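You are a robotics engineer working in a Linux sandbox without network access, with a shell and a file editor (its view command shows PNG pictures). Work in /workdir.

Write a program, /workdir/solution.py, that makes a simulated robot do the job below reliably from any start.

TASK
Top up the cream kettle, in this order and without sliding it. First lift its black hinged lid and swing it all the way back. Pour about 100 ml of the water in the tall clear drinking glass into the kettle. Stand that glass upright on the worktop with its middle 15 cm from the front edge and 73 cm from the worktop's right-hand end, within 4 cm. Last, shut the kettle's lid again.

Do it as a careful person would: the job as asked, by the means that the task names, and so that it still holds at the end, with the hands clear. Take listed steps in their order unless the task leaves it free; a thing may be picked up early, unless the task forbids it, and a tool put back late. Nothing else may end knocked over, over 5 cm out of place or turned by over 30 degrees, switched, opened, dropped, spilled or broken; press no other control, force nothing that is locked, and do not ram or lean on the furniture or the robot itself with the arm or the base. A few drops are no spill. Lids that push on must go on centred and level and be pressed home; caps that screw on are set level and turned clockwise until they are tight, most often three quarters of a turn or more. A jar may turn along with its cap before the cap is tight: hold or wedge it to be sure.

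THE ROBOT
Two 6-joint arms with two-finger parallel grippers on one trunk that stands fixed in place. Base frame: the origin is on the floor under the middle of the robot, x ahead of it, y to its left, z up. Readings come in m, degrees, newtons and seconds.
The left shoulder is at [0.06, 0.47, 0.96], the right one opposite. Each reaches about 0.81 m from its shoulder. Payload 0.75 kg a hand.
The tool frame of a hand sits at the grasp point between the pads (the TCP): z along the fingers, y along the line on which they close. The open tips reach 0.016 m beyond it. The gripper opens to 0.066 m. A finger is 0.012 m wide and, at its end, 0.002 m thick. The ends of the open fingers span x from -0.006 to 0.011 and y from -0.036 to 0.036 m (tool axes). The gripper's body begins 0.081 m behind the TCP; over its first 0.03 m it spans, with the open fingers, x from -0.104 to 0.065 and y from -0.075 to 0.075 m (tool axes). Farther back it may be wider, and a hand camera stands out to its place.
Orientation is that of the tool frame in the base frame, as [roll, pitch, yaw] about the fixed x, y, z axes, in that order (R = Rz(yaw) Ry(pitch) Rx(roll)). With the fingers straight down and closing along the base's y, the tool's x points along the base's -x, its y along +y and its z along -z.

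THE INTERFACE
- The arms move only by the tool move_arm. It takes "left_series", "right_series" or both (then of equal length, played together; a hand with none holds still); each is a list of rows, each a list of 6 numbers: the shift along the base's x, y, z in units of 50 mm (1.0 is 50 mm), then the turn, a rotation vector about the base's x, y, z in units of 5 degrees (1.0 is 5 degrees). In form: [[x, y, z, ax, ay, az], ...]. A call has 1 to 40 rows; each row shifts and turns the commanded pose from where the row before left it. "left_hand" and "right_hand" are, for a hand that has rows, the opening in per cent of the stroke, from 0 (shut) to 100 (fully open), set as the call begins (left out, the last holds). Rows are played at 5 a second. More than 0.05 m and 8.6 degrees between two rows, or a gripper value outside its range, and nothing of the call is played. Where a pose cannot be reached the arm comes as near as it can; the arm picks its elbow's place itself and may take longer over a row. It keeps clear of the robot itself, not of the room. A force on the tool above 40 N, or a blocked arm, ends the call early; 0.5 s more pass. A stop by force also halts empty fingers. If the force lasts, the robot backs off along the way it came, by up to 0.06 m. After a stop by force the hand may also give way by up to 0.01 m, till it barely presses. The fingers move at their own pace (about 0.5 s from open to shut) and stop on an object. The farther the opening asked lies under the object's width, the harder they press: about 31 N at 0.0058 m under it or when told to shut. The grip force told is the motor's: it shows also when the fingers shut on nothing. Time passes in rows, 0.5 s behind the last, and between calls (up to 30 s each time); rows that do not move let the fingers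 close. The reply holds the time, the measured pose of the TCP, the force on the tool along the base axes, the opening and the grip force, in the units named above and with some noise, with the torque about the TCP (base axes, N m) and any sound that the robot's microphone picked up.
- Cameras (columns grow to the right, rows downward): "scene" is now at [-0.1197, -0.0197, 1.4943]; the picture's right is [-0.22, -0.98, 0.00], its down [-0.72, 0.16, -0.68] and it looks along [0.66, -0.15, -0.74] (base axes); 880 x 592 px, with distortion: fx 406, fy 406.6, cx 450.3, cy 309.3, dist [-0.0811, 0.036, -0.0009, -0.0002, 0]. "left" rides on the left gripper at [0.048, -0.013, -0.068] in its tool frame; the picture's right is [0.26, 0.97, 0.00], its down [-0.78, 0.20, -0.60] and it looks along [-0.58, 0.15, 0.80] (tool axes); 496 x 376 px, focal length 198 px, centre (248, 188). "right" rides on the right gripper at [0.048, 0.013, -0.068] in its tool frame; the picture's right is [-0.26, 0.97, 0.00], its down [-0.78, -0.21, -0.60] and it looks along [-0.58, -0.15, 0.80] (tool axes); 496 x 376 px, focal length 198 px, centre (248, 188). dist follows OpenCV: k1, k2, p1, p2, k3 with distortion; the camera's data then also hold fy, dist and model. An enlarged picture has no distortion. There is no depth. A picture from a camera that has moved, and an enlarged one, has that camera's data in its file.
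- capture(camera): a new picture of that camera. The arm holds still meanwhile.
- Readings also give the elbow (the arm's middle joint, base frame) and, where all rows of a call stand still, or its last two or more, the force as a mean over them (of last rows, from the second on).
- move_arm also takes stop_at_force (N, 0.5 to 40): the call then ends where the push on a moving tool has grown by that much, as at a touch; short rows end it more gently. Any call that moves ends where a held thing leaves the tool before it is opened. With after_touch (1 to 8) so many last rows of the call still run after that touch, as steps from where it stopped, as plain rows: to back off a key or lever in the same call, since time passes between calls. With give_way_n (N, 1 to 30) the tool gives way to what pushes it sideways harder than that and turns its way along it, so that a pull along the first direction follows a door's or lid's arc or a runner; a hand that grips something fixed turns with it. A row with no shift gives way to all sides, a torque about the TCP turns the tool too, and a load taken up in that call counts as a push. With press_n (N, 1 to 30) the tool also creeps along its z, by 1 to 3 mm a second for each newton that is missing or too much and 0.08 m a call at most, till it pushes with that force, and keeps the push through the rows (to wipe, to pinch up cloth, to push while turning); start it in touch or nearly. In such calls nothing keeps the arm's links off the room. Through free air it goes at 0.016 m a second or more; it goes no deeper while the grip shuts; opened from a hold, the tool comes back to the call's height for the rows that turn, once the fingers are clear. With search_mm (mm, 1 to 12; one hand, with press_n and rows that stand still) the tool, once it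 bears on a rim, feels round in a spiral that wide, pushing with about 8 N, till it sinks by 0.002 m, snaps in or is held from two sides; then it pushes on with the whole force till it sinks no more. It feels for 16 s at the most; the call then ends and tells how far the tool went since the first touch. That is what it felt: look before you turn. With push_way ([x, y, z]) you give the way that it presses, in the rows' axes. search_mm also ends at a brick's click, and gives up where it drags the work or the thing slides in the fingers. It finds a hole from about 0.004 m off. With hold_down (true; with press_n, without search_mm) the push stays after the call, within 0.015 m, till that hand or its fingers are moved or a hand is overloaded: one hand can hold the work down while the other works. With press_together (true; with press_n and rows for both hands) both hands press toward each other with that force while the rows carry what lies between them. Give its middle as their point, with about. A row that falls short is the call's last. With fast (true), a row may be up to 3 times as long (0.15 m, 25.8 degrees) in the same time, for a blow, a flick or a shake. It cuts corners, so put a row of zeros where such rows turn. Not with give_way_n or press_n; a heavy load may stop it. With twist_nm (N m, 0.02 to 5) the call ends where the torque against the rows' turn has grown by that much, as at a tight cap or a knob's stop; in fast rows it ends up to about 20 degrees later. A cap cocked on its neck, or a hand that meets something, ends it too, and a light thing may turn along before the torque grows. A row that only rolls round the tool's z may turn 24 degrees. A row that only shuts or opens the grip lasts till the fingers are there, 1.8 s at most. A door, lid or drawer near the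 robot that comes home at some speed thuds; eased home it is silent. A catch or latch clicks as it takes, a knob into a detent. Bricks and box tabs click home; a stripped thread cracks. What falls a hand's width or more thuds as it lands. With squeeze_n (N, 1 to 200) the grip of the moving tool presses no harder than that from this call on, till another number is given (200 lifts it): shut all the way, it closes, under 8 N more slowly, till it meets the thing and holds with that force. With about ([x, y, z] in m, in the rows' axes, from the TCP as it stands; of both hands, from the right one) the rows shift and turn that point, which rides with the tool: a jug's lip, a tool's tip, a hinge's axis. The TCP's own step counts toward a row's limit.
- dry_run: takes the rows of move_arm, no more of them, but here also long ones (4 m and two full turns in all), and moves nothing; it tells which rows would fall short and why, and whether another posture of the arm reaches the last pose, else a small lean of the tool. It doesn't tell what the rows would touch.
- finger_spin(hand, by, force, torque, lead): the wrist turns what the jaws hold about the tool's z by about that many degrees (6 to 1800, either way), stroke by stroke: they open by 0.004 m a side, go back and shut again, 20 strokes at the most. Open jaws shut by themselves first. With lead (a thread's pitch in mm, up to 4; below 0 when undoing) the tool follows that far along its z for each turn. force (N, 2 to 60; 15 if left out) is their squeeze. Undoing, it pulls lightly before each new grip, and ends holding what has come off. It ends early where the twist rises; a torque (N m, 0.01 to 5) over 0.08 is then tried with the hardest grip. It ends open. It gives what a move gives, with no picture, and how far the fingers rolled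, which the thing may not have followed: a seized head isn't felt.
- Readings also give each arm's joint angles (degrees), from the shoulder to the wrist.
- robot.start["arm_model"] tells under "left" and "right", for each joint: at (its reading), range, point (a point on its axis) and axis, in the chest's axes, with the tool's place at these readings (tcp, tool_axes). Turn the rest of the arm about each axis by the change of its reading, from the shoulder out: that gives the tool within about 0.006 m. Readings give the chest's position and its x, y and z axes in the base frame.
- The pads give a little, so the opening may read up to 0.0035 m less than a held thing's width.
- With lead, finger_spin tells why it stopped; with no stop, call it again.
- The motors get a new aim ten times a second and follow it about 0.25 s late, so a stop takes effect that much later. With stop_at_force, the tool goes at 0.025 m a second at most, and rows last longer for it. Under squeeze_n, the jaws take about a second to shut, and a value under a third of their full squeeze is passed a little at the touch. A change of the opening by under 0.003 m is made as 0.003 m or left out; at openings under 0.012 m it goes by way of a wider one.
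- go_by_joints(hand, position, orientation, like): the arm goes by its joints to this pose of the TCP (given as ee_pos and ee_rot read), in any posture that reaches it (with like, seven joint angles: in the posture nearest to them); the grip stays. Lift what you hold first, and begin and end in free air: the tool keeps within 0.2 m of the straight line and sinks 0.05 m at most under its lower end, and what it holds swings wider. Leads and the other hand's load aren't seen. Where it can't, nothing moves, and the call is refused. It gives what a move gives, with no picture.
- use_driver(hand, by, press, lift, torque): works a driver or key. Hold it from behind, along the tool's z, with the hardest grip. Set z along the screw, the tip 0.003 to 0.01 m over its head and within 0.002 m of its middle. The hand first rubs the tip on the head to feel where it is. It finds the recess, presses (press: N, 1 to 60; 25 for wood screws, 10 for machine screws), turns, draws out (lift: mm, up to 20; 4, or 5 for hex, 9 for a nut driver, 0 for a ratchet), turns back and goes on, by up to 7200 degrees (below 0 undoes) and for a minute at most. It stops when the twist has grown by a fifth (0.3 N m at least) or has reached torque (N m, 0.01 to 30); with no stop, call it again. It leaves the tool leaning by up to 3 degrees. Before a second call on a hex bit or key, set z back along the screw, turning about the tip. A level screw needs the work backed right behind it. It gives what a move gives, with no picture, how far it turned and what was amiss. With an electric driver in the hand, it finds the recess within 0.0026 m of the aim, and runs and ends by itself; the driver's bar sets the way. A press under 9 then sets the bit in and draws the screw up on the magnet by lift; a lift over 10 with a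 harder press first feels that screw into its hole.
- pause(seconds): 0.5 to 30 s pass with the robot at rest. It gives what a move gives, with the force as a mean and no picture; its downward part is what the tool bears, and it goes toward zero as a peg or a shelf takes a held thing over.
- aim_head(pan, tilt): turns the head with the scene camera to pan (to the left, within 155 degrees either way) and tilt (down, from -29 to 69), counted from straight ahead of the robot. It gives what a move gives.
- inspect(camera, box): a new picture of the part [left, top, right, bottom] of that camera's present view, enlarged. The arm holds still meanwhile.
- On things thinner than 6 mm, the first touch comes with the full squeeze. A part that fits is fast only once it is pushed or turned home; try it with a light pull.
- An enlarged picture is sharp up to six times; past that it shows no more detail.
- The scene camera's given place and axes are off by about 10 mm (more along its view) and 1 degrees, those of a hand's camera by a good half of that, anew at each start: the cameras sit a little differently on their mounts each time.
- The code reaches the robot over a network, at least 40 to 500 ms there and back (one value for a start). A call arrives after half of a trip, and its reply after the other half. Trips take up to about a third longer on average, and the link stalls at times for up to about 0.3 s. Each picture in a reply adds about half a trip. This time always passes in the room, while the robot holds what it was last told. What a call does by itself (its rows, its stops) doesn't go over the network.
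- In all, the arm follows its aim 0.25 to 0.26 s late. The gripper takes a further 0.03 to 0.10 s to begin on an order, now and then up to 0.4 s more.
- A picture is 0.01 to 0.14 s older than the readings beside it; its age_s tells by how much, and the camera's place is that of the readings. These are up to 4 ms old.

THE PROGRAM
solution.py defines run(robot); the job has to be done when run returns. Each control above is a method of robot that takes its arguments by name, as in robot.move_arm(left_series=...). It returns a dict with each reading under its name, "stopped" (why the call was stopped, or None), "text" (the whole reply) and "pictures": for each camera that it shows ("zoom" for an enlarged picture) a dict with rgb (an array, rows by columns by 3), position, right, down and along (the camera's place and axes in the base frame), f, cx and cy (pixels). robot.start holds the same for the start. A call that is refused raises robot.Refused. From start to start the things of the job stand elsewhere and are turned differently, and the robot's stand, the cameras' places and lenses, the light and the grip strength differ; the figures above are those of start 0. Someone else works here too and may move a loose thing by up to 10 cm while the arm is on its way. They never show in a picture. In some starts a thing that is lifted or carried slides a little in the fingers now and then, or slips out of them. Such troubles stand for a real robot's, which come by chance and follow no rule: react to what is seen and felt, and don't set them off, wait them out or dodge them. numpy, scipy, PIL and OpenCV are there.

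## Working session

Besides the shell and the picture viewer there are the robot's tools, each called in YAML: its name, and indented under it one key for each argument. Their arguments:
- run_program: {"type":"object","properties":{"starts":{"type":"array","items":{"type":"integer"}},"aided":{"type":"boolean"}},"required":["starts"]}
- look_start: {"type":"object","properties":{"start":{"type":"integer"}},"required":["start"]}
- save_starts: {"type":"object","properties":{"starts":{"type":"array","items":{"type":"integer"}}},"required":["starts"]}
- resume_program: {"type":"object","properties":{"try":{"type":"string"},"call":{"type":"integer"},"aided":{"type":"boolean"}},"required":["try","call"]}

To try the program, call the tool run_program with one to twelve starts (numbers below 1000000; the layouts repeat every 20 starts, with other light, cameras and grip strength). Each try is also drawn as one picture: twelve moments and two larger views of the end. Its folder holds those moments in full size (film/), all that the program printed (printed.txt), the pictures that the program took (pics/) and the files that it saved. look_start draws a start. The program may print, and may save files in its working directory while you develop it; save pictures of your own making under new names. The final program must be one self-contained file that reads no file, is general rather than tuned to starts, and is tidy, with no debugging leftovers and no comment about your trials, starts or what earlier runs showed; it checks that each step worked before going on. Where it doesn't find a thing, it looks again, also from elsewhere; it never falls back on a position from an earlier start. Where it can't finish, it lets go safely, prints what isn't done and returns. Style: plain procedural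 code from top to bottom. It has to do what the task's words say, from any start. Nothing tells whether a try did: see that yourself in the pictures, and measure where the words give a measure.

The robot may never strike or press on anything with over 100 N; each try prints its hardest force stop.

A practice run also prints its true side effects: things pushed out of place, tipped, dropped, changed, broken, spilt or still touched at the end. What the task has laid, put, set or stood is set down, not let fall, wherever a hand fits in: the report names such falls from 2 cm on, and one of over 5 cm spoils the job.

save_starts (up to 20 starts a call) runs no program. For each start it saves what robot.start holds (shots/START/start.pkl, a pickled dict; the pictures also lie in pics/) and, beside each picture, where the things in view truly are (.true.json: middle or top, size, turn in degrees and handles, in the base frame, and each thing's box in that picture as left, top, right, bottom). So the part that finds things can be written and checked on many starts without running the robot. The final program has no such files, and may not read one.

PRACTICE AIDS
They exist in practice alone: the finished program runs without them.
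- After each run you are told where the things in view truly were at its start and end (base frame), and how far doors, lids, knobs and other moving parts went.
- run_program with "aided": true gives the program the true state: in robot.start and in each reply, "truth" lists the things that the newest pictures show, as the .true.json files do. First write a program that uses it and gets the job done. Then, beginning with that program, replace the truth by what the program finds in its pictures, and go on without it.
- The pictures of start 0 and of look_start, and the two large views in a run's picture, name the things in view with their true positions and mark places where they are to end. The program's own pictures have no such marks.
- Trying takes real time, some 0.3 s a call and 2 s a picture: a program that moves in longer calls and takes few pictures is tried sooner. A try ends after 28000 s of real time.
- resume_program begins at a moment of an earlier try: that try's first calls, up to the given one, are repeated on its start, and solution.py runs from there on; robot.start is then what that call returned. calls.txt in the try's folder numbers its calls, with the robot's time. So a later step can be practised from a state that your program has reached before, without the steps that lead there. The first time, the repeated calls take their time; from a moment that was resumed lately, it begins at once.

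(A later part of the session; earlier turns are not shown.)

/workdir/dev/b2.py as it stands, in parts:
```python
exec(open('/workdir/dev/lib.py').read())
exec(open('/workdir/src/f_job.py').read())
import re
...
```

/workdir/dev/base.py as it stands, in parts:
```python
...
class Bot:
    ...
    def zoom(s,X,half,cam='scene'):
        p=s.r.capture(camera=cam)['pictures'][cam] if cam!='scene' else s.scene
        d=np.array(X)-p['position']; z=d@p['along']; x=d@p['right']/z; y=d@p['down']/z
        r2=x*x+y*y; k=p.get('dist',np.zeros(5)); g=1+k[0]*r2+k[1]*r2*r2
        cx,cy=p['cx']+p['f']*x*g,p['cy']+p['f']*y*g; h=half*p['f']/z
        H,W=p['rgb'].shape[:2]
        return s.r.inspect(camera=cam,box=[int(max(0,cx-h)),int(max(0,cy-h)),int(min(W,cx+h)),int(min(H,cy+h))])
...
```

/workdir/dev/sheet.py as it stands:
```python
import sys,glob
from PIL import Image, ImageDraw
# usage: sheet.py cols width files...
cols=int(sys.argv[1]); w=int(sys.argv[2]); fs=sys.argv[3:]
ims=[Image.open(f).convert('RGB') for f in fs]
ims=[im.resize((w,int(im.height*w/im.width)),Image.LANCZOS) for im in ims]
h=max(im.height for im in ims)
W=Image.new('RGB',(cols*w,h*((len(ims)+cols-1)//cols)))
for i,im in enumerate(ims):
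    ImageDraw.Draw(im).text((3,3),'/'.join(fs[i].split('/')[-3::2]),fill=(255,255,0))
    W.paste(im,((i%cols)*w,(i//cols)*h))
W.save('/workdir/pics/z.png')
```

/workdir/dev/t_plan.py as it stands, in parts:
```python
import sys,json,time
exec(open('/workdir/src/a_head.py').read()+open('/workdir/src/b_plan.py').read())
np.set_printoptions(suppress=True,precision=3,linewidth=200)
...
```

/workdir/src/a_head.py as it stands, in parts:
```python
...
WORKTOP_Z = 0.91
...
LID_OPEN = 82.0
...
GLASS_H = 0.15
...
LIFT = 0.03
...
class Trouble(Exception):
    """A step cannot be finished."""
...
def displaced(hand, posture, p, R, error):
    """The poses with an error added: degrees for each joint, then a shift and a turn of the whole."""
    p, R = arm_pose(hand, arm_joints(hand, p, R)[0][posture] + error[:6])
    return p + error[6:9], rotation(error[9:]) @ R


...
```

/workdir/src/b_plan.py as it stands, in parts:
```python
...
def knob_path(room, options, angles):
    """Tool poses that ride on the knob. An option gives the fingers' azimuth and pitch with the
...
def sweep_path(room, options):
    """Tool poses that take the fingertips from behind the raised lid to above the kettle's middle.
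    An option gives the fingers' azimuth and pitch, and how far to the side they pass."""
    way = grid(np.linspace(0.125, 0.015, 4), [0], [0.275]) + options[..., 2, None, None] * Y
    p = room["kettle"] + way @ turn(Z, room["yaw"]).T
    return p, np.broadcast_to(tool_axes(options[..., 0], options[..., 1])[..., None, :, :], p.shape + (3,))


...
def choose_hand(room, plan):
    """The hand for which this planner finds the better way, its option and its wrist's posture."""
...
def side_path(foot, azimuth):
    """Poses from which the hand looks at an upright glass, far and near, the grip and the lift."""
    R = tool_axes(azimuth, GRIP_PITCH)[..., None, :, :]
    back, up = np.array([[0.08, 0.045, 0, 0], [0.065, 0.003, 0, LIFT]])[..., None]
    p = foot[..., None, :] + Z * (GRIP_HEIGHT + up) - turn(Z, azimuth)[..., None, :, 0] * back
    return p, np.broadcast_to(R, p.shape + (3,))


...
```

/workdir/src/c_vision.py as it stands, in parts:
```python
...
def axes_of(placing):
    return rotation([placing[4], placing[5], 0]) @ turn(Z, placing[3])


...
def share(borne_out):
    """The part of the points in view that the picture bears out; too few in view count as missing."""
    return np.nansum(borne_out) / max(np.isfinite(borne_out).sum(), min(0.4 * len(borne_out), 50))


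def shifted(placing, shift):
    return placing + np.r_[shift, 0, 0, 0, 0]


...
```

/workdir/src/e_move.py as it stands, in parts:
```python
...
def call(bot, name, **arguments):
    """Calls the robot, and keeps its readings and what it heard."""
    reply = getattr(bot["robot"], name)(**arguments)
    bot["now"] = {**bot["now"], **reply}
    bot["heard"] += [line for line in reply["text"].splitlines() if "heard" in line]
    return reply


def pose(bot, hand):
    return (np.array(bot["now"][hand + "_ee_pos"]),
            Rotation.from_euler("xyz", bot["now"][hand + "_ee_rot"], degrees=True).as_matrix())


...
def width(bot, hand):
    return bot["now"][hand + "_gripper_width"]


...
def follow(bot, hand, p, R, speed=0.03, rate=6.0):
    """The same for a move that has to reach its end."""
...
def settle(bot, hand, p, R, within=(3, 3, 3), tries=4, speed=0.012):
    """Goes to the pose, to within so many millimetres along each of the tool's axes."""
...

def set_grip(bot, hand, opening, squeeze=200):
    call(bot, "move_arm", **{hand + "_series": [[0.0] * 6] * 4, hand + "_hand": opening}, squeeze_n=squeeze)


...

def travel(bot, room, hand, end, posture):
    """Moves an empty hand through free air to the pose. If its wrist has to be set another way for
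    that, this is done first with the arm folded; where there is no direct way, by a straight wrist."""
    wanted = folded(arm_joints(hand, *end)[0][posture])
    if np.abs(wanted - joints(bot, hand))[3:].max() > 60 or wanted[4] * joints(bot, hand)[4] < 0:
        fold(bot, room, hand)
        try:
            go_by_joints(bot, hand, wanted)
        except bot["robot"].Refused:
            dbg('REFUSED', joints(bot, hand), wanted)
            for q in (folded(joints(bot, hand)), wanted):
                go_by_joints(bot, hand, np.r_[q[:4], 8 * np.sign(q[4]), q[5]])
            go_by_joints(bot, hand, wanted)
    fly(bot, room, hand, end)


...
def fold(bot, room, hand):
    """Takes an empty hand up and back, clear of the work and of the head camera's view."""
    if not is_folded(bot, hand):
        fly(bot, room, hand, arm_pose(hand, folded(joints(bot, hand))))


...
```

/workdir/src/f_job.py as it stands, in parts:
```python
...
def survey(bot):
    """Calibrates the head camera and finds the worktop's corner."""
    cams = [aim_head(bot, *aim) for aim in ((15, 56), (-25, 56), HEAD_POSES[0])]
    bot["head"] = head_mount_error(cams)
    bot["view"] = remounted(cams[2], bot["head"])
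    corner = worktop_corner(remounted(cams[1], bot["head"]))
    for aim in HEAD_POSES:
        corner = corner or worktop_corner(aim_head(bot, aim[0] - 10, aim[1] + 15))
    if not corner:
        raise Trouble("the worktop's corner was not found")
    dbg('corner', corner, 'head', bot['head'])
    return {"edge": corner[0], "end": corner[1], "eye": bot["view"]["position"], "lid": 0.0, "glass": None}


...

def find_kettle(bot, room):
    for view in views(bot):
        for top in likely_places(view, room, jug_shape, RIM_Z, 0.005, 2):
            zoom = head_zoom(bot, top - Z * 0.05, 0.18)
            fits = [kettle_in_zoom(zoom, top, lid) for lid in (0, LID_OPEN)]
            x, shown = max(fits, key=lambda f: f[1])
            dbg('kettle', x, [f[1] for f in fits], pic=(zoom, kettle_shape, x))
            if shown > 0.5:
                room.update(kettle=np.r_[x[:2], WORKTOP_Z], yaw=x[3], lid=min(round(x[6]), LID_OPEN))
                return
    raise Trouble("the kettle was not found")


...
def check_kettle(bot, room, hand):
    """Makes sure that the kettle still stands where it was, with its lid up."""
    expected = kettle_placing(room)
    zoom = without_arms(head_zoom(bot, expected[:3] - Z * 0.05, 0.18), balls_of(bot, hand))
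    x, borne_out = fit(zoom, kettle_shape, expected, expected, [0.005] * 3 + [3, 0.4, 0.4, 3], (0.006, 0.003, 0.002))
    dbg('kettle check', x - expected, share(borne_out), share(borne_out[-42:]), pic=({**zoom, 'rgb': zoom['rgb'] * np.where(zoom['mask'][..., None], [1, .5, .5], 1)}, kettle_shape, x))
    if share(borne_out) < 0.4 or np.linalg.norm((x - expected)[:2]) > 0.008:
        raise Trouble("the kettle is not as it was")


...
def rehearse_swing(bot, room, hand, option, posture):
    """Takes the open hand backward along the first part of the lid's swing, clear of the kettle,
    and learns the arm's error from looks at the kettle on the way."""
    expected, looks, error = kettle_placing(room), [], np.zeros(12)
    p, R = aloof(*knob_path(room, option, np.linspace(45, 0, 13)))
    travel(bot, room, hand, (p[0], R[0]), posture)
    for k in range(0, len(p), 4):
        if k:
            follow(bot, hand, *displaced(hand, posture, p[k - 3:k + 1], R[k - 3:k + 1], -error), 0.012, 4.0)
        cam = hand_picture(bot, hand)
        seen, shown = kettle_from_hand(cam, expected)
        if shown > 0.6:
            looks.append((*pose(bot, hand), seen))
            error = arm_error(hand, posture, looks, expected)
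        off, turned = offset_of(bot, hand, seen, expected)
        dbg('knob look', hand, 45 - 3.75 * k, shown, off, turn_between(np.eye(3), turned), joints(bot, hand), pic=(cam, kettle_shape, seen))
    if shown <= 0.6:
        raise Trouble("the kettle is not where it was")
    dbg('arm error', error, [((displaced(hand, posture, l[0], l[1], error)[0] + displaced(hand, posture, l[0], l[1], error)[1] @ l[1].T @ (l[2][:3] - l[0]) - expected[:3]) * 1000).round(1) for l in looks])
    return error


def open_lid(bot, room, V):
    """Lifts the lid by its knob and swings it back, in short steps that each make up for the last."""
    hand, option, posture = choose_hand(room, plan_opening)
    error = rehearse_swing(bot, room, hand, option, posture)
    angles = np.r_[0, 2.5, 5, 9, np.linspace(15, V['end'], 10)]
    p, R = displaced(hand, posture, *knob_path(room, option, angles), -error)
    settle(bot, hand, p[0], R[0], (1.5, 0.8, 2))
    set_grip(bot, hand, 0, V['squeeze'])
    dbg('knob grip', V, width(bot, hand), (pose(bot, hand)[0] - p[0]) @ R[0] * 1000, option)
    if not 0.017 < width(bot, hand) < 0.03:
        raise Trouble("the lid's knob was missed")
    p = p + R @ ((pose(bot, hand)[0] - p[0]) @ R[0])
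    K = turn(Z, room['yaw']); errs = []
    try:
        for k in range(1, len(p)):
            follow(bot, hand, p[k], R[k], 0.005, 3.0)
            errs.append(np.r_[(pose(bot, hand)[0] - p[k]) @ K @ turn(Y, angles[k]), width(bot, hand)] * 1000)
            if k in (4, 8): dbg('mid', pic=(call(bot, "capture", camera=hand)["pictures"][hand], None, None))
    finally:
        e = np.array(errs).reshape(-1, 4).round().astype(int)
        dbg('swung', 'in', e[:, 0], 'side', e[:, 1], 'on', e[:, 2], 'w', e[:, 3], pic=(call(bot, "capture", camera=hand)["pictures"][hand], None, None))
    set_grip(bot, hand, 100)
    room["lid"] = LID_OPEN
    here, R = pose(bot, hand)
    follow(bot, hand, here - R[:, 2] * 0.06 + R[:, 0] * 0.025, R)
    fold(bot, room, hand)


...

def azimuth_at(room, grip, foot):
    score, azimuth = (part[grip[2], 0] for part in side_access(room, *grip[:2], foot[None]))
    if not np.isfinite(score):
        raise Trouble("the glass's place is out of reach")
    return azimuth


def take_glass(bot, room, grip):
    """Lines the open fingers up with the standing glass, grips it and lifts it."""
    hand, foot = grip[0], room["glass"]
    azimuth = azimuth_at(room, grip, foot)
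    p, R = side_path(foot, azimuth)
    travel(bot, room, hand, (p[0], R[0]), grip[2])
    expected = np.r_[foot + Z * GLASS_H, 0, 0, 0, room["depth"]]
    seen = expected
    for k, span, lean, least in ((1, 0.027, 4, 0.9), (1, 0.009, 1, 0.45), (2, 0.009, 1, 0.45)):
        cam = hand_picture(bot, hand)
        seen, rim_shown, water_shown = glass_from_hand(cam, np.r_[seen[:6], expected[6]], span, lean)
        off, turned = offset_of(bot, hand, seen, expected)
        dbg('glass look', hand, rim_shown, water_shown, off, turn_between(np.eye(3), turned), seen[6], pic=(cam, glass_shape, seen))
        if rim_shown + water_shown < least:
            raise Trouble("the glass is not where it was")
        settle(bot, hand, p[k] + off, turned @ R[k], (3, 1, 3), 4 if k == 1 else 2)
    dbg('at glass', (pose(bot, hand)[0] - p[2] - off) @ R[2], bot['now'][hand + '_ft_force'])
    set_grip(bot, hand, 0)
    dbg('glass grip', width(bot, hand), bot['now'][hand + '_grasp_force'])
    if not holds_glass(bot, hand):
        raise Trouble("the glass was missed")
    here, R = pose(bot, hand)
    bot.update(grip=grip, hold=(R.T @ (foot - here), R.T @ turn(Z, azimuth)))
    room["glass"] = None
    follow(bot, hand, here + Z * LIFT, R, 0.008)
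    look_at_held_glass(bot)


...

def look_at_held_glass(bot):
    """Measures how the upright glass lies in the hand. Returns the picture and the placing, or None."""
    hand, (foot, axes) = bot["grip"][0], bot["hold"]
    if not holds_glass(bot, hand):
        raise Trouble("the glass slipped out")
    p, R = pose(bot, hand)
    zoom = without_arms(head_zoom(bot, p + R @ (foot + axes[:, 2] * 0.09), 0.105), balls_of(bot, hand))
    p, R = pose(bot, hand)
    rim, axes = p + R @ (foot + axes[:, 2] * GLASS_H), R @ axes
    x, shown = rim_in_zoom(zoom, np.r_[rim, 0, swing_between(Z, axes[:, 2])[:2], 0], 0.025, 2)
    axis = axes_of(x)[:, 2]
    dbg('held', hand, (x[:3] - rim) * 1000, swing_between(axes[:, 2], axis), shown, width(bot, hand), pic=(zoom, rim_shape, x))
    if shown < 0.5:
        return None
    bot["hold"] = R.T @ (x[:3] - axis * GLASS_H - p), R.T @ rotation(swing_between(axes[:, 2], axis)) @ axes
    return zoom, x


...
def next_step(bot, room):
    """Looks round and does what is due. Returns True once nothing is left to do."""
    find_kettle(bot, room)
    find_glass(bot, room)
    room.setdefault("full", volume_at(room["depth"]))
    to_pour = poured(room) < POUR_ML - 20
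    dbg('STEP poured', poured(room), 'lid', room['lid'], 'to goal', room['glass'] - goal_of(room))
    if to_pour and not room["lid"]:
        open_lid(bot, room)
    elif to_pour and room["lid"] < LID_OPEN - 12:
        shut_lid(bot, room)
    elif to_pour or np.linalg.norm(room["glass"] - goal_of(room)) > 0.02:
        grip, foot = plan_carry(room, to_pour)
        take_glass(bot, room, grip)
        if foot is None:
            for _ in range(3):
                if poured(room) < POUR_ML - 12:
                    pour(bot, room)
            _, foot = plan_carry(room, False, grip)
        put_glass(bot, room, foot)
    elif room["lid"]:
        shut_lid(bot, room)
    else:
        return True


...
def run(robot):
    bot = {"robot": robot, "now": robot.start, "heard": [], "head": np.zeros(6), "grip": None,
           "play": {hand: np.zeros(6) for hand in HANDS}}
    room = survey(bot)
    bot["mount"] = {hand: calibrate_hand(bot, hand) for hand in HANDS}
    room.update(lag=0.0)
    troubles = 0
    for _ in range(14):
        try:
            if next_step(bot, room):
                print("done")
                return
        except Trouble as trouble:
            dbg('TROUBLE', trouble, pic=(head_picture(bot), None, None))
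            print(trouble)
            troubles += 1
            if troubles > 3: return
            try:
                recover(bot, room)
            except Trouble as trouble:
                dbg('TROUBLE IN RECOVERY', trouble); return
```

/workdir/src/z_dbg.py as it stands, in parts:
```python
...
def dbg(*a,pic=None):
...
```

View /workdir/pics/z.png

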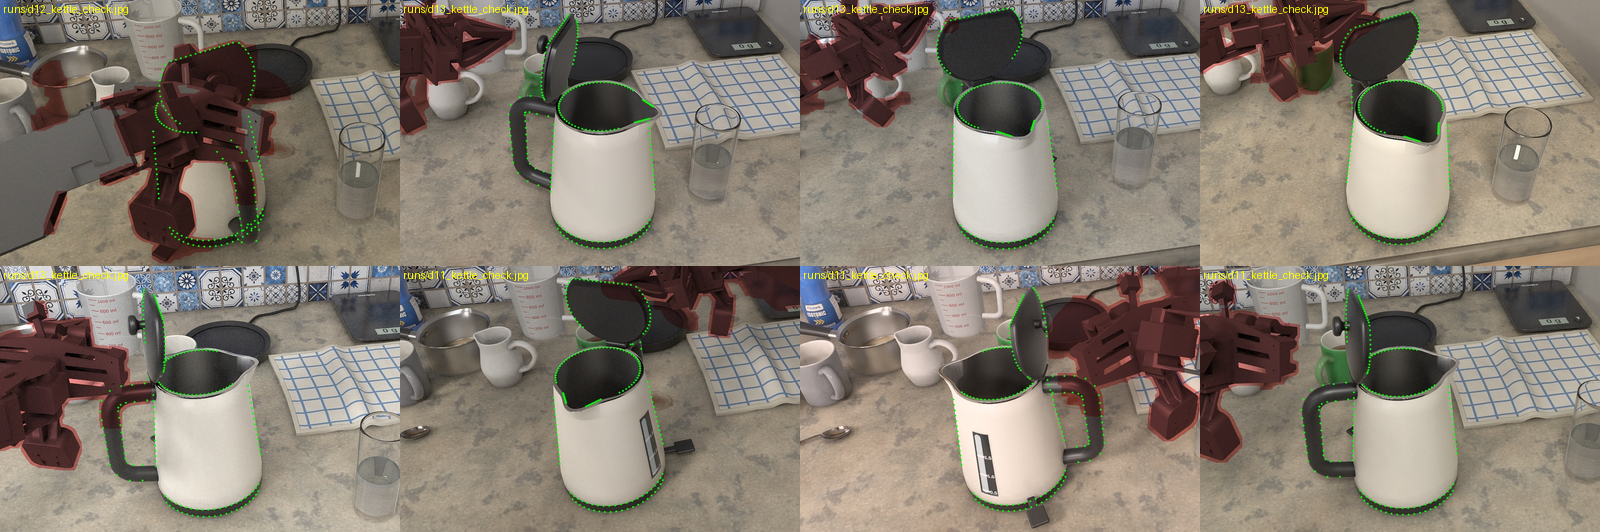

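```bash
cd /workdir; python3 - <<'EOF'
def sub(f,a,b):
    s=open(f).read(); assert s.count(a)==1,(f,a,s.count(a)); open(f,'w').write(s.replace(a,b))
F='src/f_job.py'; E='src/e_move.py'
s=open(F).read()
a=s.index('def open_lid'); b=s.index('def azimuth_at')
s=s[:a]+'''def open_lid(bot, room):
    """Lifts the lid by its knob and swings it back, in short steps that each make up for the last.
    The hand stops just short of the lid's stop, onto which the lid then sinks."""
    hand, option, posture = choose_hand(room, plan_opening)
    error = rehearse_swing(bot, room, hand, option, posture)
    angles = np.r_[0, 2.5, 5, 9, np.linspace(15, LID_OPEN - 1.5, 10)]
    p, R = displaced(hand, posture, *knob_path(room, option, angles), -error)
    settle(bot, hand, p[0], R[0], (2, 1, 2.5))
    set_grip(bot, hand, 0)
    dbg('knob grip', width(bot, hand), (pose(bot, hand)[0] - p[0]) @ R[0] * 1000, option)
    if not 0.017 < width(bot, hand) < 0.03:
        raise Trouble("the lid's knob was missed")
    p = p + R @ ((pose(bot, hand)[0] - p[0]) @ R[0])
    for k in range(1, len(p)):
        follow(bot, hand, p[k], R[k], 0.005, 3.0)
    set_grip(bot, hand, 100)
    room["lid"] = LID_OPEN
    here, R = pose(bot, hand)
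    follow(bot, hand, here - R[:, 2] * 0.06 + R[:, 0] * 0.025, R)
    fold(bot, room, hand)


def shut_lid(bot, room):
    """Tips the lid forward with the fingertips, which cannot drag the kettle, till it sinks shut."""
    hand, option, posture = choose_hand(room, plan_shutting)
    p, R = sweep_path(room, option)
    travel(bot, room, hand, (p[0], R[0]), posture, 0)
    check_kettle(bot, room, hand)
    follow(bot, hand, p, R, 0.007)
    room["lid"] = 0
    dbg('shut', hand, option, bot['heard'])
    fold(bot, room, hand)


'''+s[b:]
open(F,'w').write(s)
sub(F,'''    travel(bot, room, hand, (p[0], R[0]), posture)
    for k in range(0, len(p), 4):''','''    travel(bot, room, hand, (p[0], R[0]), posture, 100)
    for k in range(0, len(p), 4):''')
sub(F,'''    travel(bot, room, hand, (p[0], R[0]), grip[2])
''','''    travel(bot, room, hand, (p[0], R[0]), grip[2], 100)
''')
sub(F,'''    if share(borne_out) < 0.4 or np.linalg.norm((x - expected)[:2]) > 0.008:
        raise''','''    if np.nanmean(np.r_[borne_out, 1, 1, 1]) < 0.4 or np.linalg.norm((x - expected)[:2]) > 0.008 or "click" in bot["heard"]:
        raise''')
sub(F,'''def find_kettle(bot, room):
''','''def find_kettle(bot, room):
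    bot["heard"] = ""
''')
sub(F,'''    room["glass"] = None
    follow(bot, hand, here + Z * LIFT, R, 0.008)
    look_at_held_glass(bot)
''','''    look_at_held_glass(bot, WORKTOP_Z + GLASS_H)
    room["glass"] = None
    follow(bot, hand, here + Z * LIFT, R, 0.008)
''')
sub(F,'''def look_at_held_glass(bot):
    """Measures how the upright glass lies in the hand. Returns the picture and the placing, or None."""''','''def look_at_held_glass(bot, rim_height=None):
    """Measures how the upright glass lies in the hand; its distance too, if the rim's height is known.
    Returns the picture and the placing, or None."""''')
sub(F,'''    axis = axes_of(x)[:, 2]
    dbg('held\'''','''    axis = axes_of(x)[:, 2]
    if rim_height:
        sight = x[:3] - zoom["position"]
        x, axis = shifted(x, sight * (rim_height - x[2]) / sight[2]), Z
    dbg('held\'''')
sub(F,'room["lid"] < LID_OPEN - 12','room["lid"] < LID_OPEN - 4')
sub(F,'"heard": []','"heard": ""')
sub(E,'''    reply = getattr(bot["robot"], name)(**arguments)
    bot["now"] = {**bot["now"], **reply}
    bot["heard"] += [line for line in reply["text"].splitlines() if "heard" in line]
''','''    try:
        reply = getattr(bot["robot"], name)(**arguments)
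    except bot["robot"].Refused as refusal:
        raise Trouble(f"{name} was refused: {refusal}") from refusal
    bot["now"] = {**bot["now"], **reply}
    bot["heard"] += "".join(line for line in reply["text"].splitlines() if "heard" in line)
''')
sub(E,'except bot["robot"].Refused:\n            dbg','except Trouble:\n            dbg')
sub(E,'''def travel(bot, room, hand, end, posture):
    """Moves an empty hand through free air to the pose. If its wrist has to be set another way for
    that, this is done first with the arm folded; where there is no direct way, by a straight wrist."""
''','''def travel(bot, room, hand, end, posture, opening):
    """Moves an empty hand through free air to the pose. If its wrist has to be set another way for
    that, this is done first with the arm folded; where there is no direct way, by a straight wrist."""
    set_grip(bot, hand, opening)
''')
sub(E,'''def set_grip(bot, hand, opening, squeeze=200):
    call(bot, "move_arm", **{hand + "_series": [[0.0] * 6] * 4, hand + "_hand": opening}, squeeze_n=squeeze)''','''def set_grip(bot, hand, opening):
    call(bot, "move_arm", **{hand + "_series": [[0.0] * 6] * 4, hand + "_hand": opening})''')
sub('src/b_plan.py','[0.065, 0.003, 0, LIFT]','[0.085, 0.003, 0, LIFT]')
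EOF
bash src/mk.sh; cat dev/t_chain.py; time python3 dev/t_chain.py 2>&1 | cut -c1-170 | tail -62
```

```text
from lib import *
for s in (range(20) if len(sys.argv)<2 else map(int,sys.argv[1:])):
    room={**true_room(s),'lid':82,'eye':np.array([-.12,-.02,1.49])}; room['stood']=room['glass']
    print(s,'kettle',(room['kettle']-[room['edge'],0,0])[:2].round(2),int(room['yaw']),'edge',round(room['edge'],2)); t=time.time()
    to_pour=True
    for _ in range(5):
        g,foot=plan_carry(room,to_pour)
        if foot is None:
            to_pour=False; g,foot=plan_carry(room,False,g)
        room['stood']=room['glass']=foot
        if np.linalg.norm(foot-goal_of(room))<.01: break
    print('    t',round(time.time()-t,1))
    t 3.6
8 kettle [ 0.11 -0.1 ] 20 edge 0.29
    carry plan ('right', 1, 1) 17.05 pour 17.05 [ 0.465 -0.34   0.91 ] 18.83 18.83
    carry plan ('right', 1, 1) 5.92 pour -inf [ 0.465 -0.34   0.91 ] 18.83 18.83
    carry plan ('right', -1, 0) 11.99 pour -inf [0.44 0.1  0.91] 17.83 13.31
    t 2.7
9 kettle [ 0.11 -0.12] 19 edge 0.24
    carry plan ('right', 1, 1) 17.11 pour 17.11 [ 0.335 -0.31   0.91 ] 18.8 18.8
    carry plan ('right', 1, 1) 10.2 pour -inf [ 0.335 -0.31   0.91 ] 18.8 18.8
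    carry plan ('right', -1, 0) 16.2 pour -inf [0.39 0.15 0.91] 17.83 17.59
    t 2.7
10 kettle [ 0.15 -0.02] 133 edge 0.24
    carry plan ('right', 1, 1) 16.31 pour 16.31 [ 0.355 -0.3    0.91 ] 18.83 18.83
    carry plan ('right', 1, 1) 9.94 pour -inf [ 0.295 -0.2    0.91 ] 18.83 16.88
    carry plan ('left', -1, 0) 16.6 pour -inf [0.39 0.2  0.91] 17.35 17.83
    t 3.8
11 kettle [0.19 0.05] -104 edge 0.24
    carry plan ('right', -1, 0) 9.61 pour -15.7 [0.295 0.14  0.91 ] 17.83 16.78
    carry plan ('left', 1, 0) 16.84 pour 16.84 [0.295 0.14  0.91 ] 18.83 16.88
    carry plan ('left', 1, 0) 18.49 pour -inf [0.39 0.2  0.91] 18.83 18.83
    t 6.0
12 kettle [ 0.15 -0.09] 79 edge 0.34
    carry plan ('right', 1, 1) 17.79 pour 17.79 [ 0.535 -0.35   0.91 ] 18.83 18.83
    carry plan ('right', 1, 1) 4.06 pour -inf [ 0.535 -0.35   0.91 ] 18.83 18.83
    carry plan ('right', -1, 0) 10.07 pour -inf [0.415 0.05  0.91 ] 17.83 17.83
    carry plan ('left', 1, 0) 18.46 pour -inf [0.49 0.15 0.91] 18.83 18.83
    t 2.7
13 kettle [0.21 0.05] -156 edge 0.24
    carry plan ('right', -1, 0) 9.34 pour -inf [0.315 0.2   0.91 ] 17.83 16.55
    carry plan ('left', 1, 0) 16.48 pour 16.48 [0.315 0.2   0.91 ] 18.83 18.83
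    carry plan ('left', 1, 0) 18.61 pour -inf [0.39 0.2  0.91] 18.83 18.83
    t 6.3
14 kettle [ 0.18 -0.05] 96 edge 0.29
    carry plan ('right', 1, 0) 17.37 pour 17.37 [ 0.445 -0.32   0.91 ] 18.83 18.83
    carry plan ('right', 1, 0) 9.78 pour -inf [ 0.365 -0.18   0.91 ] 18.83 18.83
    carry plan ('left', -1, 0) 16.65 pour -inf [0.44 0.2  0.91] 16.65 17.83
    t 2.9
15 kettle [ 0.19 -0.02] 104 edge 0.34
    carry plan ('right', 1, 0) 16.61 pour 16.61 [ 0.435 -0.24   0.91 ] 18.83 18.83
    carry plan ('right', 1, 0) 10.2 pour -inf [ 0.415 -0.14   0.91 ] 18.83 18.83
    carry plan ('left', -1, 0) 16.79 pour -inf [0.49 0.2  0.91] 17.59 17.83
    t 2.8
16 kettle [ 0.2 -0. ] -142 edge 0.34
    carry plan ('right', -1, 0) 9.6 pour -inf [0.415 0.13  0.91 ] 17.83 17.59
    carry plan ('left', 1, 0) 16.73 pour 16.73 [0.415 0.13  0.91 ] 18.83 17.92
    carry plan ('left', 1, 0) 18.6 pour -inf [0.49 0.15 0.91] 18.83 18.83
    t 5.1
17 kettle [ 0.21 -0.07] 135 edge 0.34
    carry plan ('right', 1, 0) 16.51 pour 16.51 [ 0.475 -0.25   0.91 ] 18.83 18.83
    carry plan ('right', 1, 0) 10.29 pour -inf [ 0.395 -0.15   0.91 ] 18.83 16.88
    carry plan ('left', -1, 0) 16.89 pour -inf [0.49 0.15 0.91] 17.59 17.83
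    t 2.4
18 kettle [ 0.13 -0.03] 68 edge 0.24
    carry plan ('right', 1, 1) 18.04 pour 18.04 [ 0.395 -0.24   0.91 ] 18.83 18.83
    carry plan ('right', 1, 1) 6.95 pour -inf [ 0.295 -0.18   0.91 ] 18.83 16.88
    carry plan ('left', -1, 0) 13.29 pour -inf [0.39 0.2  0.91] 13.29 17.83
    t 3.4
19 kettle [ 0.11 -0.03] -95 edge 0.34
    carry plan ('right', -1, 0) 9.56 pour 6.59 [0.395 0.13  0.91 ] 17.83 16.78
    carry plan ('left', 1, 0) 17.54 pour 17.54 [0.415 0.13  0.91 ] 18.83 18.83
    carry plan ('left', 1, 0) 18.54 pour -inf [0.49 0.15 0.91] 18.83 18.83
    t 5.6
real	1m14.968s
user	1m10.929s
sys	0m3.205s
```

run_program:
  starts: [80,81,82,83,84,85,86,87]

```text
start 80: the program ran to its end; ended at 236 s after 132 calls; force stops 0; side effects: none; picture: runs/020_start80/film.png
truly, at the start (base frame, m): kettle lid middle [0.438, -0.089, 1.109], turned to -0.0 degrees (shut 0.0, open 82.0); tall glass middle [0.45, -0.25, 0.985], turned -62.0 degrees; kettle middle [0.449, -0.063, 1.008], turned 68.0 degrees; deep worktop top [0.67, 0.12, 0.91], turned -90.0 degrees; dirty teaspoon middle [0.6, 0.34, 0.917], turned -78.0 degrees
truly, at the end (base frame, m): kettle lid middle [0.44, -0.087, 1.109], turned to -0.0 degrees (shut 0.0, open 82.0); tall glass middle [0.444, 0.15, 0.985], turned 10.0 degrees; kettle middle [0.451, -0.061, 1.008], turned 69.0 degrees; deep worktop top [0.67, 0.12, 0.91], turned -90.0 degrees
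truly, parts that move: kettle lid turns from 0 (shut) to 82 (open) degrees: -0 at the start, -0 to 82 on the way, -0 at the end; tea drawer slides from 0 (shut) to 400 (open) mm: 0 at the start, 0 to 0 on the way, 0 at the end; cutlery drawer slides from 0 (shut) to 400 (open) mm: 0 at the start, 0 to 0 on the way, 0 at the end; kettle switch turns from 0 (shut) to 14 (open) degrees: 0 at the start, 0 to 0 on the way, 0 at the end
the glass is not where it was
done

start 81: the program ran to its end; ended at 157 s after 90 calls; force stops 0; side effects: none; picture: runs/020_start81/film.png
truly, at the start (base frame, m): kettle lid middle [0.432, -0.031, 1.109], turned to -0.0 degrees (shut 0.0, open 82.0); tall glass middle [0.346, -0.356, 0.985], turned 45.0 degrees; kettle middle [0.441, -0.058, 1.008], turned -70.0 degrees; deep worktop top [0.62, 0.12, 0.91], turned -90.0 degrees; dirty teaspoon middle [0.55, 0.34, 0.917], turned -78.0 degrees; dirty cereal bowl middle [0.652, 0.482, 0.95], turned -90.0 degrees; kettle switch middle [0.358, -0.113, 0.932], turned to -0.0 degrees (shut 0.0, open 14.0); dirty side plate middle [0.655, 0.485, 0.92], turned -50.0 degrees; dish towel middle [0.645, -0.372, 0.914], its own corners [[0.511, -0.21, 0.913], [0.521, -0.544, 0.913], [0.779, -0.533, 0.913], [0.767, -0.199, 0.914]], 99% lying open; cutlery drawer middle [0.443, 0.534, 0.748], slid to 0.0 (shut 0.0, open 0.4); dirty mug middle [0.665, 0.325, 0.957], turned -140.0 degrees
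truly, at the end (base frame, m): kettle lid middle [0.433, -0.03, 1.109], turned to -0.0 degrees (shut 0.0, open 82.0); tall glass middle [0.394, 0.153, 0.985], turned 94.0 degrees; kettle middle [0.442, -0.056, 1.008], turned -70.0 degrees; deep worktop top [0.62, 0.12, 0.91], turned -90.0 degrees; dirty teaspoon middle [0.55, 0.34, 0.917], turned -78.0 degrees; dirty cereal bowl middle [0.652, 0.482, 0.95], turned -90.0 degrees; dirty side plate middle [0.655, 0.485, 0.92], turned -50.0 degrees; cutlery drawer middle [0.443, 0.534, 0.748], slid to 0.0 (shut 0.0, open 0.4); dirty mug middle [0.665, 0.325, 0.957], turned -140.0 degrees
truly, parts that move: kettle lid turns from 0 (shut) to 82 (open) degrees: -0 at the start, -0 to 82 on the way, -0 at the end; kettle switch turns from 0 (shut) to 14 (open) degrees: -0 at the start, -0 to -0 on the way, 0 at the end; cutlery drawer slides from 0 (shut) to 400 (open) mm: 0 at the start, 0 to 0 on the way, 0 at the end; tea drawer slides from 0 (shut) to 400 (open) mm: 0 at the start, 0 to 0 on the way, 0 at the end
done

start 82: the program ran to its end; ended at 254 s after 128 calls; force stops 0; side effects: none; picture: runs/020_start82/film.png
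truly, at the start (base frame, m): kettle lid middle [0.423, 0.02, 1.109], turned to -0.0 degrees (shut 0.0, open 82.0); tall glass middle [0.411, -0.327, 0.985], turned -132.0 degrees; kettle middle [0.449, 0.008, 1.008], turned -24.0 degrees; deep worktop top [0.62, 0.17, 0.91], turned -90.0 degrees; dirty teaspoon middle [0.55, 0.39, 0.917], turned -78.0 degrees; dirty cereal bowl middle [0.652, 0.532, 0.95], turned -90.0 degrees; dirty side plate middle [0.655, 0.535, 0.92], turned -50.0 degrees; dirty mug middle [0.665, 0.375, 0.957], turned -140.0 degrees; dish towel middle [0.645, -0.322, 0.914], its own corners [[0.511, -0.16, 0.913], [0.521, -0.494, 0.913], [0.779, -0.483, 0.913], [0.767, -0.149, 0.914]], 99% lying open; cutlery drawer middle [0.443, 0.584, 0.748], slid to 0.0 (shut 0.0, open 0.4)
truly, at the end (base frame, m): kettle lid middle [0.423, 0.022, 1.109], turned to -0.0 degrees (shut 0.0, open 82.0); tall glass middle [0.386, 0.204, 0.985], turned -26.0 degrees; kettle middle [0.448, 0.009, 1.008], turned -25.0 degrees; deep worktop top [0.62, 0.17, 0.91], turned -90.0 degrees
truly, parts that move: kettle lid turns from 0 (shut) to 82 (open) degrees: -0 at the start, -0 to 82 on the way, -0 at the end; cutlery drawer slides from 0 (shut) to 400 (open) mm: 0 at the start, 0 to 0 on the way, 0 at the end; kettle switch turns from 0 (shut) to 14 (open) degrees: -0 at the start, -0 to -0 on the way, 0 at the end; tea drawer slides from 0 (shut) to 400 (open) mm: 0 at the start, 0 to 0 on the way, 0 at the end; kitchen scale tare button slides from 0 (shut) to 2 (open) mm: -0 at the start, -0 to -0 on the way, -0 at the end
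done

start 83: the program ran to its end; ended at 295 s after 213 calls; force stops 0; side effects: shelf highball glass tipped; spilled 49 ml or g; shelf highball glass was dropped, not set down; something was spilt; picture: runs/020_start83/film.png
truly, at the start (base frame, m): kettle lid middle [0.498, -0.052, 1.109], turned to -0.0 degrees (shut 0.0, open 82.0); tall glass middle [0.461, -0.372, 0.985], turned -24.0 degrees; kettle middle [0.471, -0.059, 1.008], turned -165.0 degrees; deep worktop top [0.72, 0.12, 0.91], turned -90.0 degrees
truly, at the end (base frame, m): kettle lid middle [0.447, -0.066, 1.166], turned to 81.8 degrees (shut 0.0, open 82.0); tall glass middle [0.482, -0.217, 0.941], turned 97.0 degrees; kettle middle [0.467, -0.059, 1.008], turned -163.0 degrees; deep worktop top [0.72, 0.12, 0.91], turned -90.0 degrees
truly, parts that move: kettle lid turns from 0 (shut) to 82 (open) degrees: -0 at the start, -0 to 82 on the way, 81.8 at the end; kettle switch turns from 0 (shut) to 14 (open) degrees: -0 at the start, -0 to -0 on the way, 0 at the end; tea drawer slides from 0 (shut) to 400 (open) mm: 0 at the start, 0 to 0 on the way, 0 at the end
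the right arm was stopped: stopped in row 12 (right hand): the held thing left the tool; the commanded pose is now the measured one
the glass was not found
the glass was not found
the glass was not found

start 84: the program ran to its end; ended at 238 s after 145 calls; force stops 0; side effects: none; picture: runs/020_start84/film.png
truly, at the start (base frame, m): kettle lid middle [0.361, -0.028, 1.109], turned to -0.0 degrees (shut 0.0, open 82.0); tall glass middle [0.358, -0.194, 0.985], turned -79.0 degrees; kettle middle [0.386, -0.016, 1.008], turned 27.0 degrees; deep worktop top [0.62, 0.17, 0.91], turned -90.0 degrees; dirty teaspoon middle [0.55, 0.39, 0.917], turned -78.0 degrees; dirty cereal bowl middle [0.652, 0.532, 0.95], turned -90.0 degrees; dirty side plate middle [0.655, 0.535, 0.92], turned -50.0 degrees; dirty mug middle [0.665, 0.375, 0.957], turned -140.0 degrees; dish towel middle [0.645, -0.322, 0.914], its own corners [[0.511, -0.16, 0.913], [0.521, -0.494, 0.913], [0.779, -0.483, 0.913], [0.767, -0.149, 0.914]], 99% lying open; cutlery drawer middle [0.443, 0.584, 0.748], slid to 0.0 (shut 0.0, open 0.4)
truly, at the end (base frame, m): kettle lid middle [0.361, -0.028, 1.109], turned to -0.0 degrees (shut 0.0, open 82.0); tall glass middle [0.391, 0.199, 0.985], turned -46.0 degrees; kettle middle [0.386, -0.015, 1.008], turned 28.0 degrees; deep worktop top [0.62, 0.17, 0.91], turned -90.0 degrees; dirty teaspoon middle [0.55, 0.39, 0.917], turned -78.0 degrees; dirty mug middle [0.665, 0.375, 0.957], turned -140.0 degrees
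truly, parts that move: kettle lid turns from 0 (shut) to 82 (open) degrees: -0 at the start, -0 to 81.8 on the way, -0 at the end; cutlery drawer slides from 0 (shut) to 400 (open) mm: 0 at the start, 0 to 0 on the way, 0 at the end; tea drawer slides from 0 (shut) to 400 (open) mm: 0 at the start, 0 to 0 on the way, 0 at the end; kettle switch turns from 0 (shut) to 14 (open) degrees: 0 at the start, 0 to 0 on the way, 0 at the end
done

start 85: the program ran to its end; ended at 348 s after 179 calls; force stops 0; side effects: none; picture: runs/020_start85/film.png
truly, at the start (base frame, m): kettle lid middle [0.454, -0.046, 1.109], turned to -0.0 degrees (shut 0.0, open 82.0); tall glass middle [0.421, -0.308, 0.985], turned 40.0 degrees; kettle middle [0.446, -0.073, 1.008], turned -107.0 degrees; deep worktop top [0.67, 0.12, 0.91], turned -90.0 degrees; dirty teaspoon middle [0.6, 0.34, 0.917], turned -78.0 degrees
truly, at the end (base frame, m): kettle lid middle [0.453, -0.046, 1.109], turned to -0.0 degrees (shut 0.0, open 82.0); tall glass middle [0.448, 0.147, 0.985], turned 54.0 degrees; kettle middle [0.444, -0.073, 1.008], turned -108.0 degrees; deep worktop top [0.67, 0.12, 0.91], turned -90.0 degrees
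truly, parts that move: kettle lid turns from 0 (shut) to 82 (open) degrees: -0 at the start, -0 to 82 on the way, -0 at the end; kettle switch turns from 0 (shut) to 14 (open) degrees: -0 at the start, -0 to -0 on the way, 0 at the end; tea drawer slides from 0 (shut) to 400 (open) mm: 0 at the start, 0 to 0 on the way, 0 at the end; cutlery drawer slides from 0 (shut) to 400 (open) mm: 0 at the start, 0 to 0 on the way, 0 at the end
done

start 86: the program ran to its end; ended at 160 s after 87 calls; force stops 0; side effects: none; picture: runs/020_start86/film.png
truly, at the start (base frame, m): kettle lid middle [0.473, -0.065, 1.109], turned to -0.0 degrees (shut 0.0, open 82.0); tall glass middle [0.509, -0.27, 0.985], turned 173.0 degrees; kettle middle [0.499, -0.056, 1.008], turned 21.0 degrees; deep worktop top [0.72, 0.12, 0.91], turned -90.0 degrees
truly, at the end (base frame, m): kettle lid middle [0.521, -0.049, 1.166], turned to 82.0 degrees (shut 0.0, open 82.0); tall glass middle [0.509, -0.27, 0.985], turned 173.0 degrees; kettle middle [0.501, -0.057, 1.008], turned 20.0 degrees; deep worktop top [0.72, 0.12, 0.91], turned -90.0 degrees; dish towel middle [0.745, -0.372, 0.914], its own corners [[0.611, -0.21, 0.913], [0.621, -0.544, 0.913], [0.879, -0.533, 0.913], [0.867, -0.199, 0.914]], 99% lying open; tea drawer middle [0.54, -0.161, 0.747], slid to 0.0 (shut 0.0, open 0.4)
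truly, parts that move: kettle lid turns from 0 (shut) to 82 (open) degrees: -0 at the start, -0 to 82 on the way, 82 at the end; tea drawer slides from 0 (shut) to 400 (open) mm: 0 at the start, 0 to 0 on the way, 0 at the end
the glass is not where it was
the glass is not where it was
the glass is not where it was
the glass is not where it was

start 87: the program ran to its end; ended at 431 s after 256 calls; force stops 0; side effects: none; picture: runs/020_start87/film.png
truly, at the start (base frame, m): kettle lid middle [0.325, -0.091, 1.109], turned to -0.0 degrees (shut 0.0, open 82.0); tall glass middle [0.369, -0.283, 0.985], turned 127.0 degrees; kettle middle [0.325, -0.063, 1.008], turned 92.0 degrees; deep worktop top [0.62, 0.12, 0.91], turned -90.0 degrees; dirty teaspoon middle [0.55, 0.34, 0.917], turned -78.0 degrees; dirty cereal bowl middle [0.652, 0.482, 0.95], turned -90.0 degrees; dirty side plate middle [0.655, 0.485, 0.92], turned -50.0 degrees; dish towel middle [0.645, -0.372, 0.914], its own corners [[0.511, -0.21, 0.913], [0.521, -0.544, 0.913], [0.779, -0.533, 0.913], [0.767, -0.199, 0.914]], 99% lying open; cutlery drawer middle [0.443, 0.534, 0.748], slid to 0.0 (shut 0.0, open 0.4); dirty mug middle [0.665, 0.325, 0.957], turned -140.0 degrees
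truly, at the end (base frame, m): kettle lid middle [0.335, -0.077, 1.109], turned to -0.0 degrees (shut 0.0, open 82.0); tall glass middle [0.394, 0.15, 0.985], turned -178.0 degrees; kettle middle [0.331, -0.049, 1.008], turned 98.0 degrees; deep worktop top [0.62, 0.12, 0.91], turned -90.0 degrees; dirty cereal bowl middle [0.652, 0.482, 0.95], turned -90.0 degrees; dirty side plate middle [0.625, 0.695, 0.92], turned -90.0 degrees; dirty side plate middle [0.655, 0.485, 0.92], turned -50.0 degrees
truly, parts that move: kettle lid turns from 0 (shut) to 82 (open) degrees: -0 at the start, -0 to 82 on the way, -0 at the end; cutlery drawer slides from 0 (shut) to 400 (open) mm: 0 at the start, 0 to 0 on the way, 0 at the end; kettle switch turns from 0 (shut) to 14 (open) degrees: -0 at the start, -0 to -0 on the way, 0 at the end; tea drawer slides from 0 (shut) to 400 (open) mm: 0 at the start, 0 to 0 on the way, 0 at the end
the kettle is not where it was
done
```

```bash
cd /workdir; cat > dev/lg.sh <<'EOF'
#!/bin/bash
# compact log
grep -v -e mount -e corner -e 'arm error' runs/$1/log.txt | sed -E -e 's/ +/ /g' -e 's/\[ /[/g' -e 's/([0-9]\.[0-9]{3})[0-9]+/\1/g' | cut -c1-${2:-170}
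EOF
chmod +x dev/lg.sh; dev/lg.sh 020_start83 | grep -v 'knob look' | grep -v ' glass \[' | head -70
```

```text
[8] d01 kettle [0.505 -0.052 1.103 -164.982 0.065 0.36 0. ] [(0.748), (0.469)]
[10] STEP poured 0.0 lid 0 to goal [-0.03 -0.522 0. ]
[22] knob grip 0.021 [0.65 1.256 0.961] [69.204 20. 0.002 ]
[40] d07 kettle [0.499 -0.050 1.105 -163.208 -0.027 0.023 82.367] [(0.483), (0.682)]
[42] STEP poured 0.046 lid 82 to goal [-0.03 -0.522 0. ]
[42] carry plan ('right', 1, 0) 9.82 pour 9.82 [0.456 -0.37 0.91 ] 18.831 18.831
[46] d09 glass look right 0.562 0.938 [-0.005 0.010 0.001] [0.530 2.359 0. ] 0.072
[49] d10 glass look right 0.455 0.958 [-0.002 0.012 0.003] [0.831 2.194 -0.000] 0.072
[51] d11 glass look right 0.591 0.979 [-0.002 0.011 0.003] [0.719 1.847 -0.000] 0.072
[53] glass grip 0.06 33.3
[54] d12 held right [-1.641 1.281 0. ] [0. -0. 0.] 0.969 0.06
[55] pour plan 3.669 [77.504 -0.628 1.442 0.02 0.007 0.063 0.042 0.072 0.018 ]
[57] d13 kettle check [-0.000 -0. -0.000 -0.084 -0.062 0.022 1.144] 0.684 0.433
[58] d14 held right [2.571 1.600 4.924] [1.310 -0.854 0.007] 0.881 0.06
[61] d15 pouring 78.561
[62] tilt 78.561 reached 78.386 [0.001 0.000 0.000] 
[65] d16 held right [-4.335 -1.375 -4.783] [-0.515 -0.626 0.001] 0.909 0.06
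[67] d17 held right [-0.580 0.071 -0.973] [-0.069 -0.275 0.001] 0.909 0.06
[67] d18 level 0.885 likely 73.238 seen 87.504
[67] poured 81.197 lag 1.585
[67] pour plan 5.562 [79.938 -0.260 4.576 0.02 0.019 0.060 0.012 0.074 0.031]
[69] d19 kettle check [-0.000 -0. -0.000 -0.051 -0.066 0.027 0.985] 0.684 0.433
[70] d20 held right [2.340 3.023 3.722] [0.713 -0.516 0.003] 0.805 0.06
[73] d21 pouring 80.146
[74] tilt 80.146 reached 79.992 [0.001 0.001 0.000] 
[77] d22 held right [-5.863 -2.440 -6.107] [0.443 0.789 0.007] 0.966 0.061
[79] d23 held right [-0.759 0.211 -1.272 ] [0.241 -0.309 0.000] 0.929 0.061
[79] d24 level 0.759 likely 73.052 seen 89.281
[79] poured 79.421 lag 3.385
[79] pour plan -0.602 [79.222 -0.473 2.090 0.02 0.005 0.058 0.020 0.08 0.017]
[81] d25 kettle check [-0. -0. -0.000 -0.077 -0.069 0.030 1.092] 0.7 0.464
[82] d26 held right [1.790 3.655 2.317] [0.236 0.747 -0.008 ] 0.805 0.061
[85] d27 pouring 81.946
[86] tilt 81.946 reached 82.014 [0.002 -0.000 0.000] 
[89] d28 held right [-4.871 -3.453 -3.670] [0.265 -1.014 -0.002] 0.966 0.061
[91] d29 held right [-0.299 0.096 -0.578] [0.193 -0.007 0.003 ] 0.933 0.061
[91] d30 level 0.638 likely 71.1 seen 52.919
[91] poured 115.782 lag 1.239
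[91] carry plan ('right', 1, 0) 3.73 pour -inf [0.456 -0.37 0.91 ] 18.831 18.831
[93] d31 held right [-0.009 -0.151 0.076] [0.331 -0.466 -0.007] 0.929 0.061
[95] d32 held right [0.002 0.440 -0.508] [0.052 0.289 -0.000] 0.968 0.061
[96] near [-0.000 -0.000 0.003 ] [-1.5, 1.2, 3.4]
[97] STOPPED move_arm stopped in row 5 (right hand): the force on the tool changed by as much as was asked; the commanded pose now lies on the row's line, as far along as
[97] down [0.000 0.000 0.002] [-3.0, 2.1, -3.0]
[102] d33 kettle [0.499 -0.050 1.105 -163.210 -0.037 0.033 82.378] [(0.483), (0.676)]
[104] STEP poured 112.712 lid 82 to goal [-0.035 -0.523 0. ]
[104] carry plan ('right', -1, 0) 9.743 pour -inf [0.416 0.13 0.91 ] 17.831 17.591
[108] d35 glass look right 0.792 0.646 [0.007 -0.007 0.008] [0.513 -1.400 -0.000] 0.116
[111] d36 glass look right 0.583 0.75 [0.009 -0.003 0.010] [0.460 -1.470 -0.000] 0.115
[113] d37 glass look right 0.633 0.729 [0.009 -0.003 0.010] [0.555 -1.863 -0.000] 0.116
[115] glass grip 0.06 32.7
[116] d38 held right [0.007 -2.119 0. ] [0. -0. 0.] 0.95 0.06
[118] STOPPED move_arm stopped in row 12 (right hand): the held thing left the tool; the commanded pose is now the measured one
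[119] d39 TROUBLE the right arm was stopped: stopped in row 12 (right hand): the held thing left the tool; the commanded pose is now the measured one
[122] d40 recover
[126] d41 kettle [0.499 -0.050 1.105 -163.215 -0.039 0.031 82.510] [(0.483), (0.676)]
[155] d57 TROUBLE the glass was not found
[157] d58 kettle [0.499 -0.051 1.105 -163.235 -0.012 0.009 81.669] [(0.490), (0.695)]
[184] d74 TROUBLE the glass was not found
[186] d75 kettle [0.499 -0.050 1.104 -163.194 -0.071 0.038 82.724] [(0.490), (0.682)]
[213] d91 TROUBLE the glass was not found
```

```bash
cd /workdir; python3 dev/sheet.py 4 400 runs/020_start83/d{15,18,21,24,27,30,34,38,39,40}_*.jpg; grep -E '^\[11[5-9]\]' runs/020_start83/moves.txt | cut -c1-180; sed -n 114,120p runs/020_start83/calls.txt; ls runs/020_start83 | grep -v '^d[0-9]'
```

```text
[117] right d 30 err [-0.3 -0.7 -6.2] q [ 36.  -4. 127.] dq [ 0.  -3.7 -2.7  4.4 -0.1 -7.7] qerr [-0.11  0.55  0.15  0.56 -0.16 -0.25] F 14 spare 284
114 215.7 s move_arm
115 217.9 s move_arm
116 218.0 s inspect
117 220.3 s move_arm
118 224.7 s move_arm
119 224.9 s capture
120 226.9 s move_arm
calls.txt
film
film.png
log.txt
moves.txt
pics
printed.txt
solution.py
```

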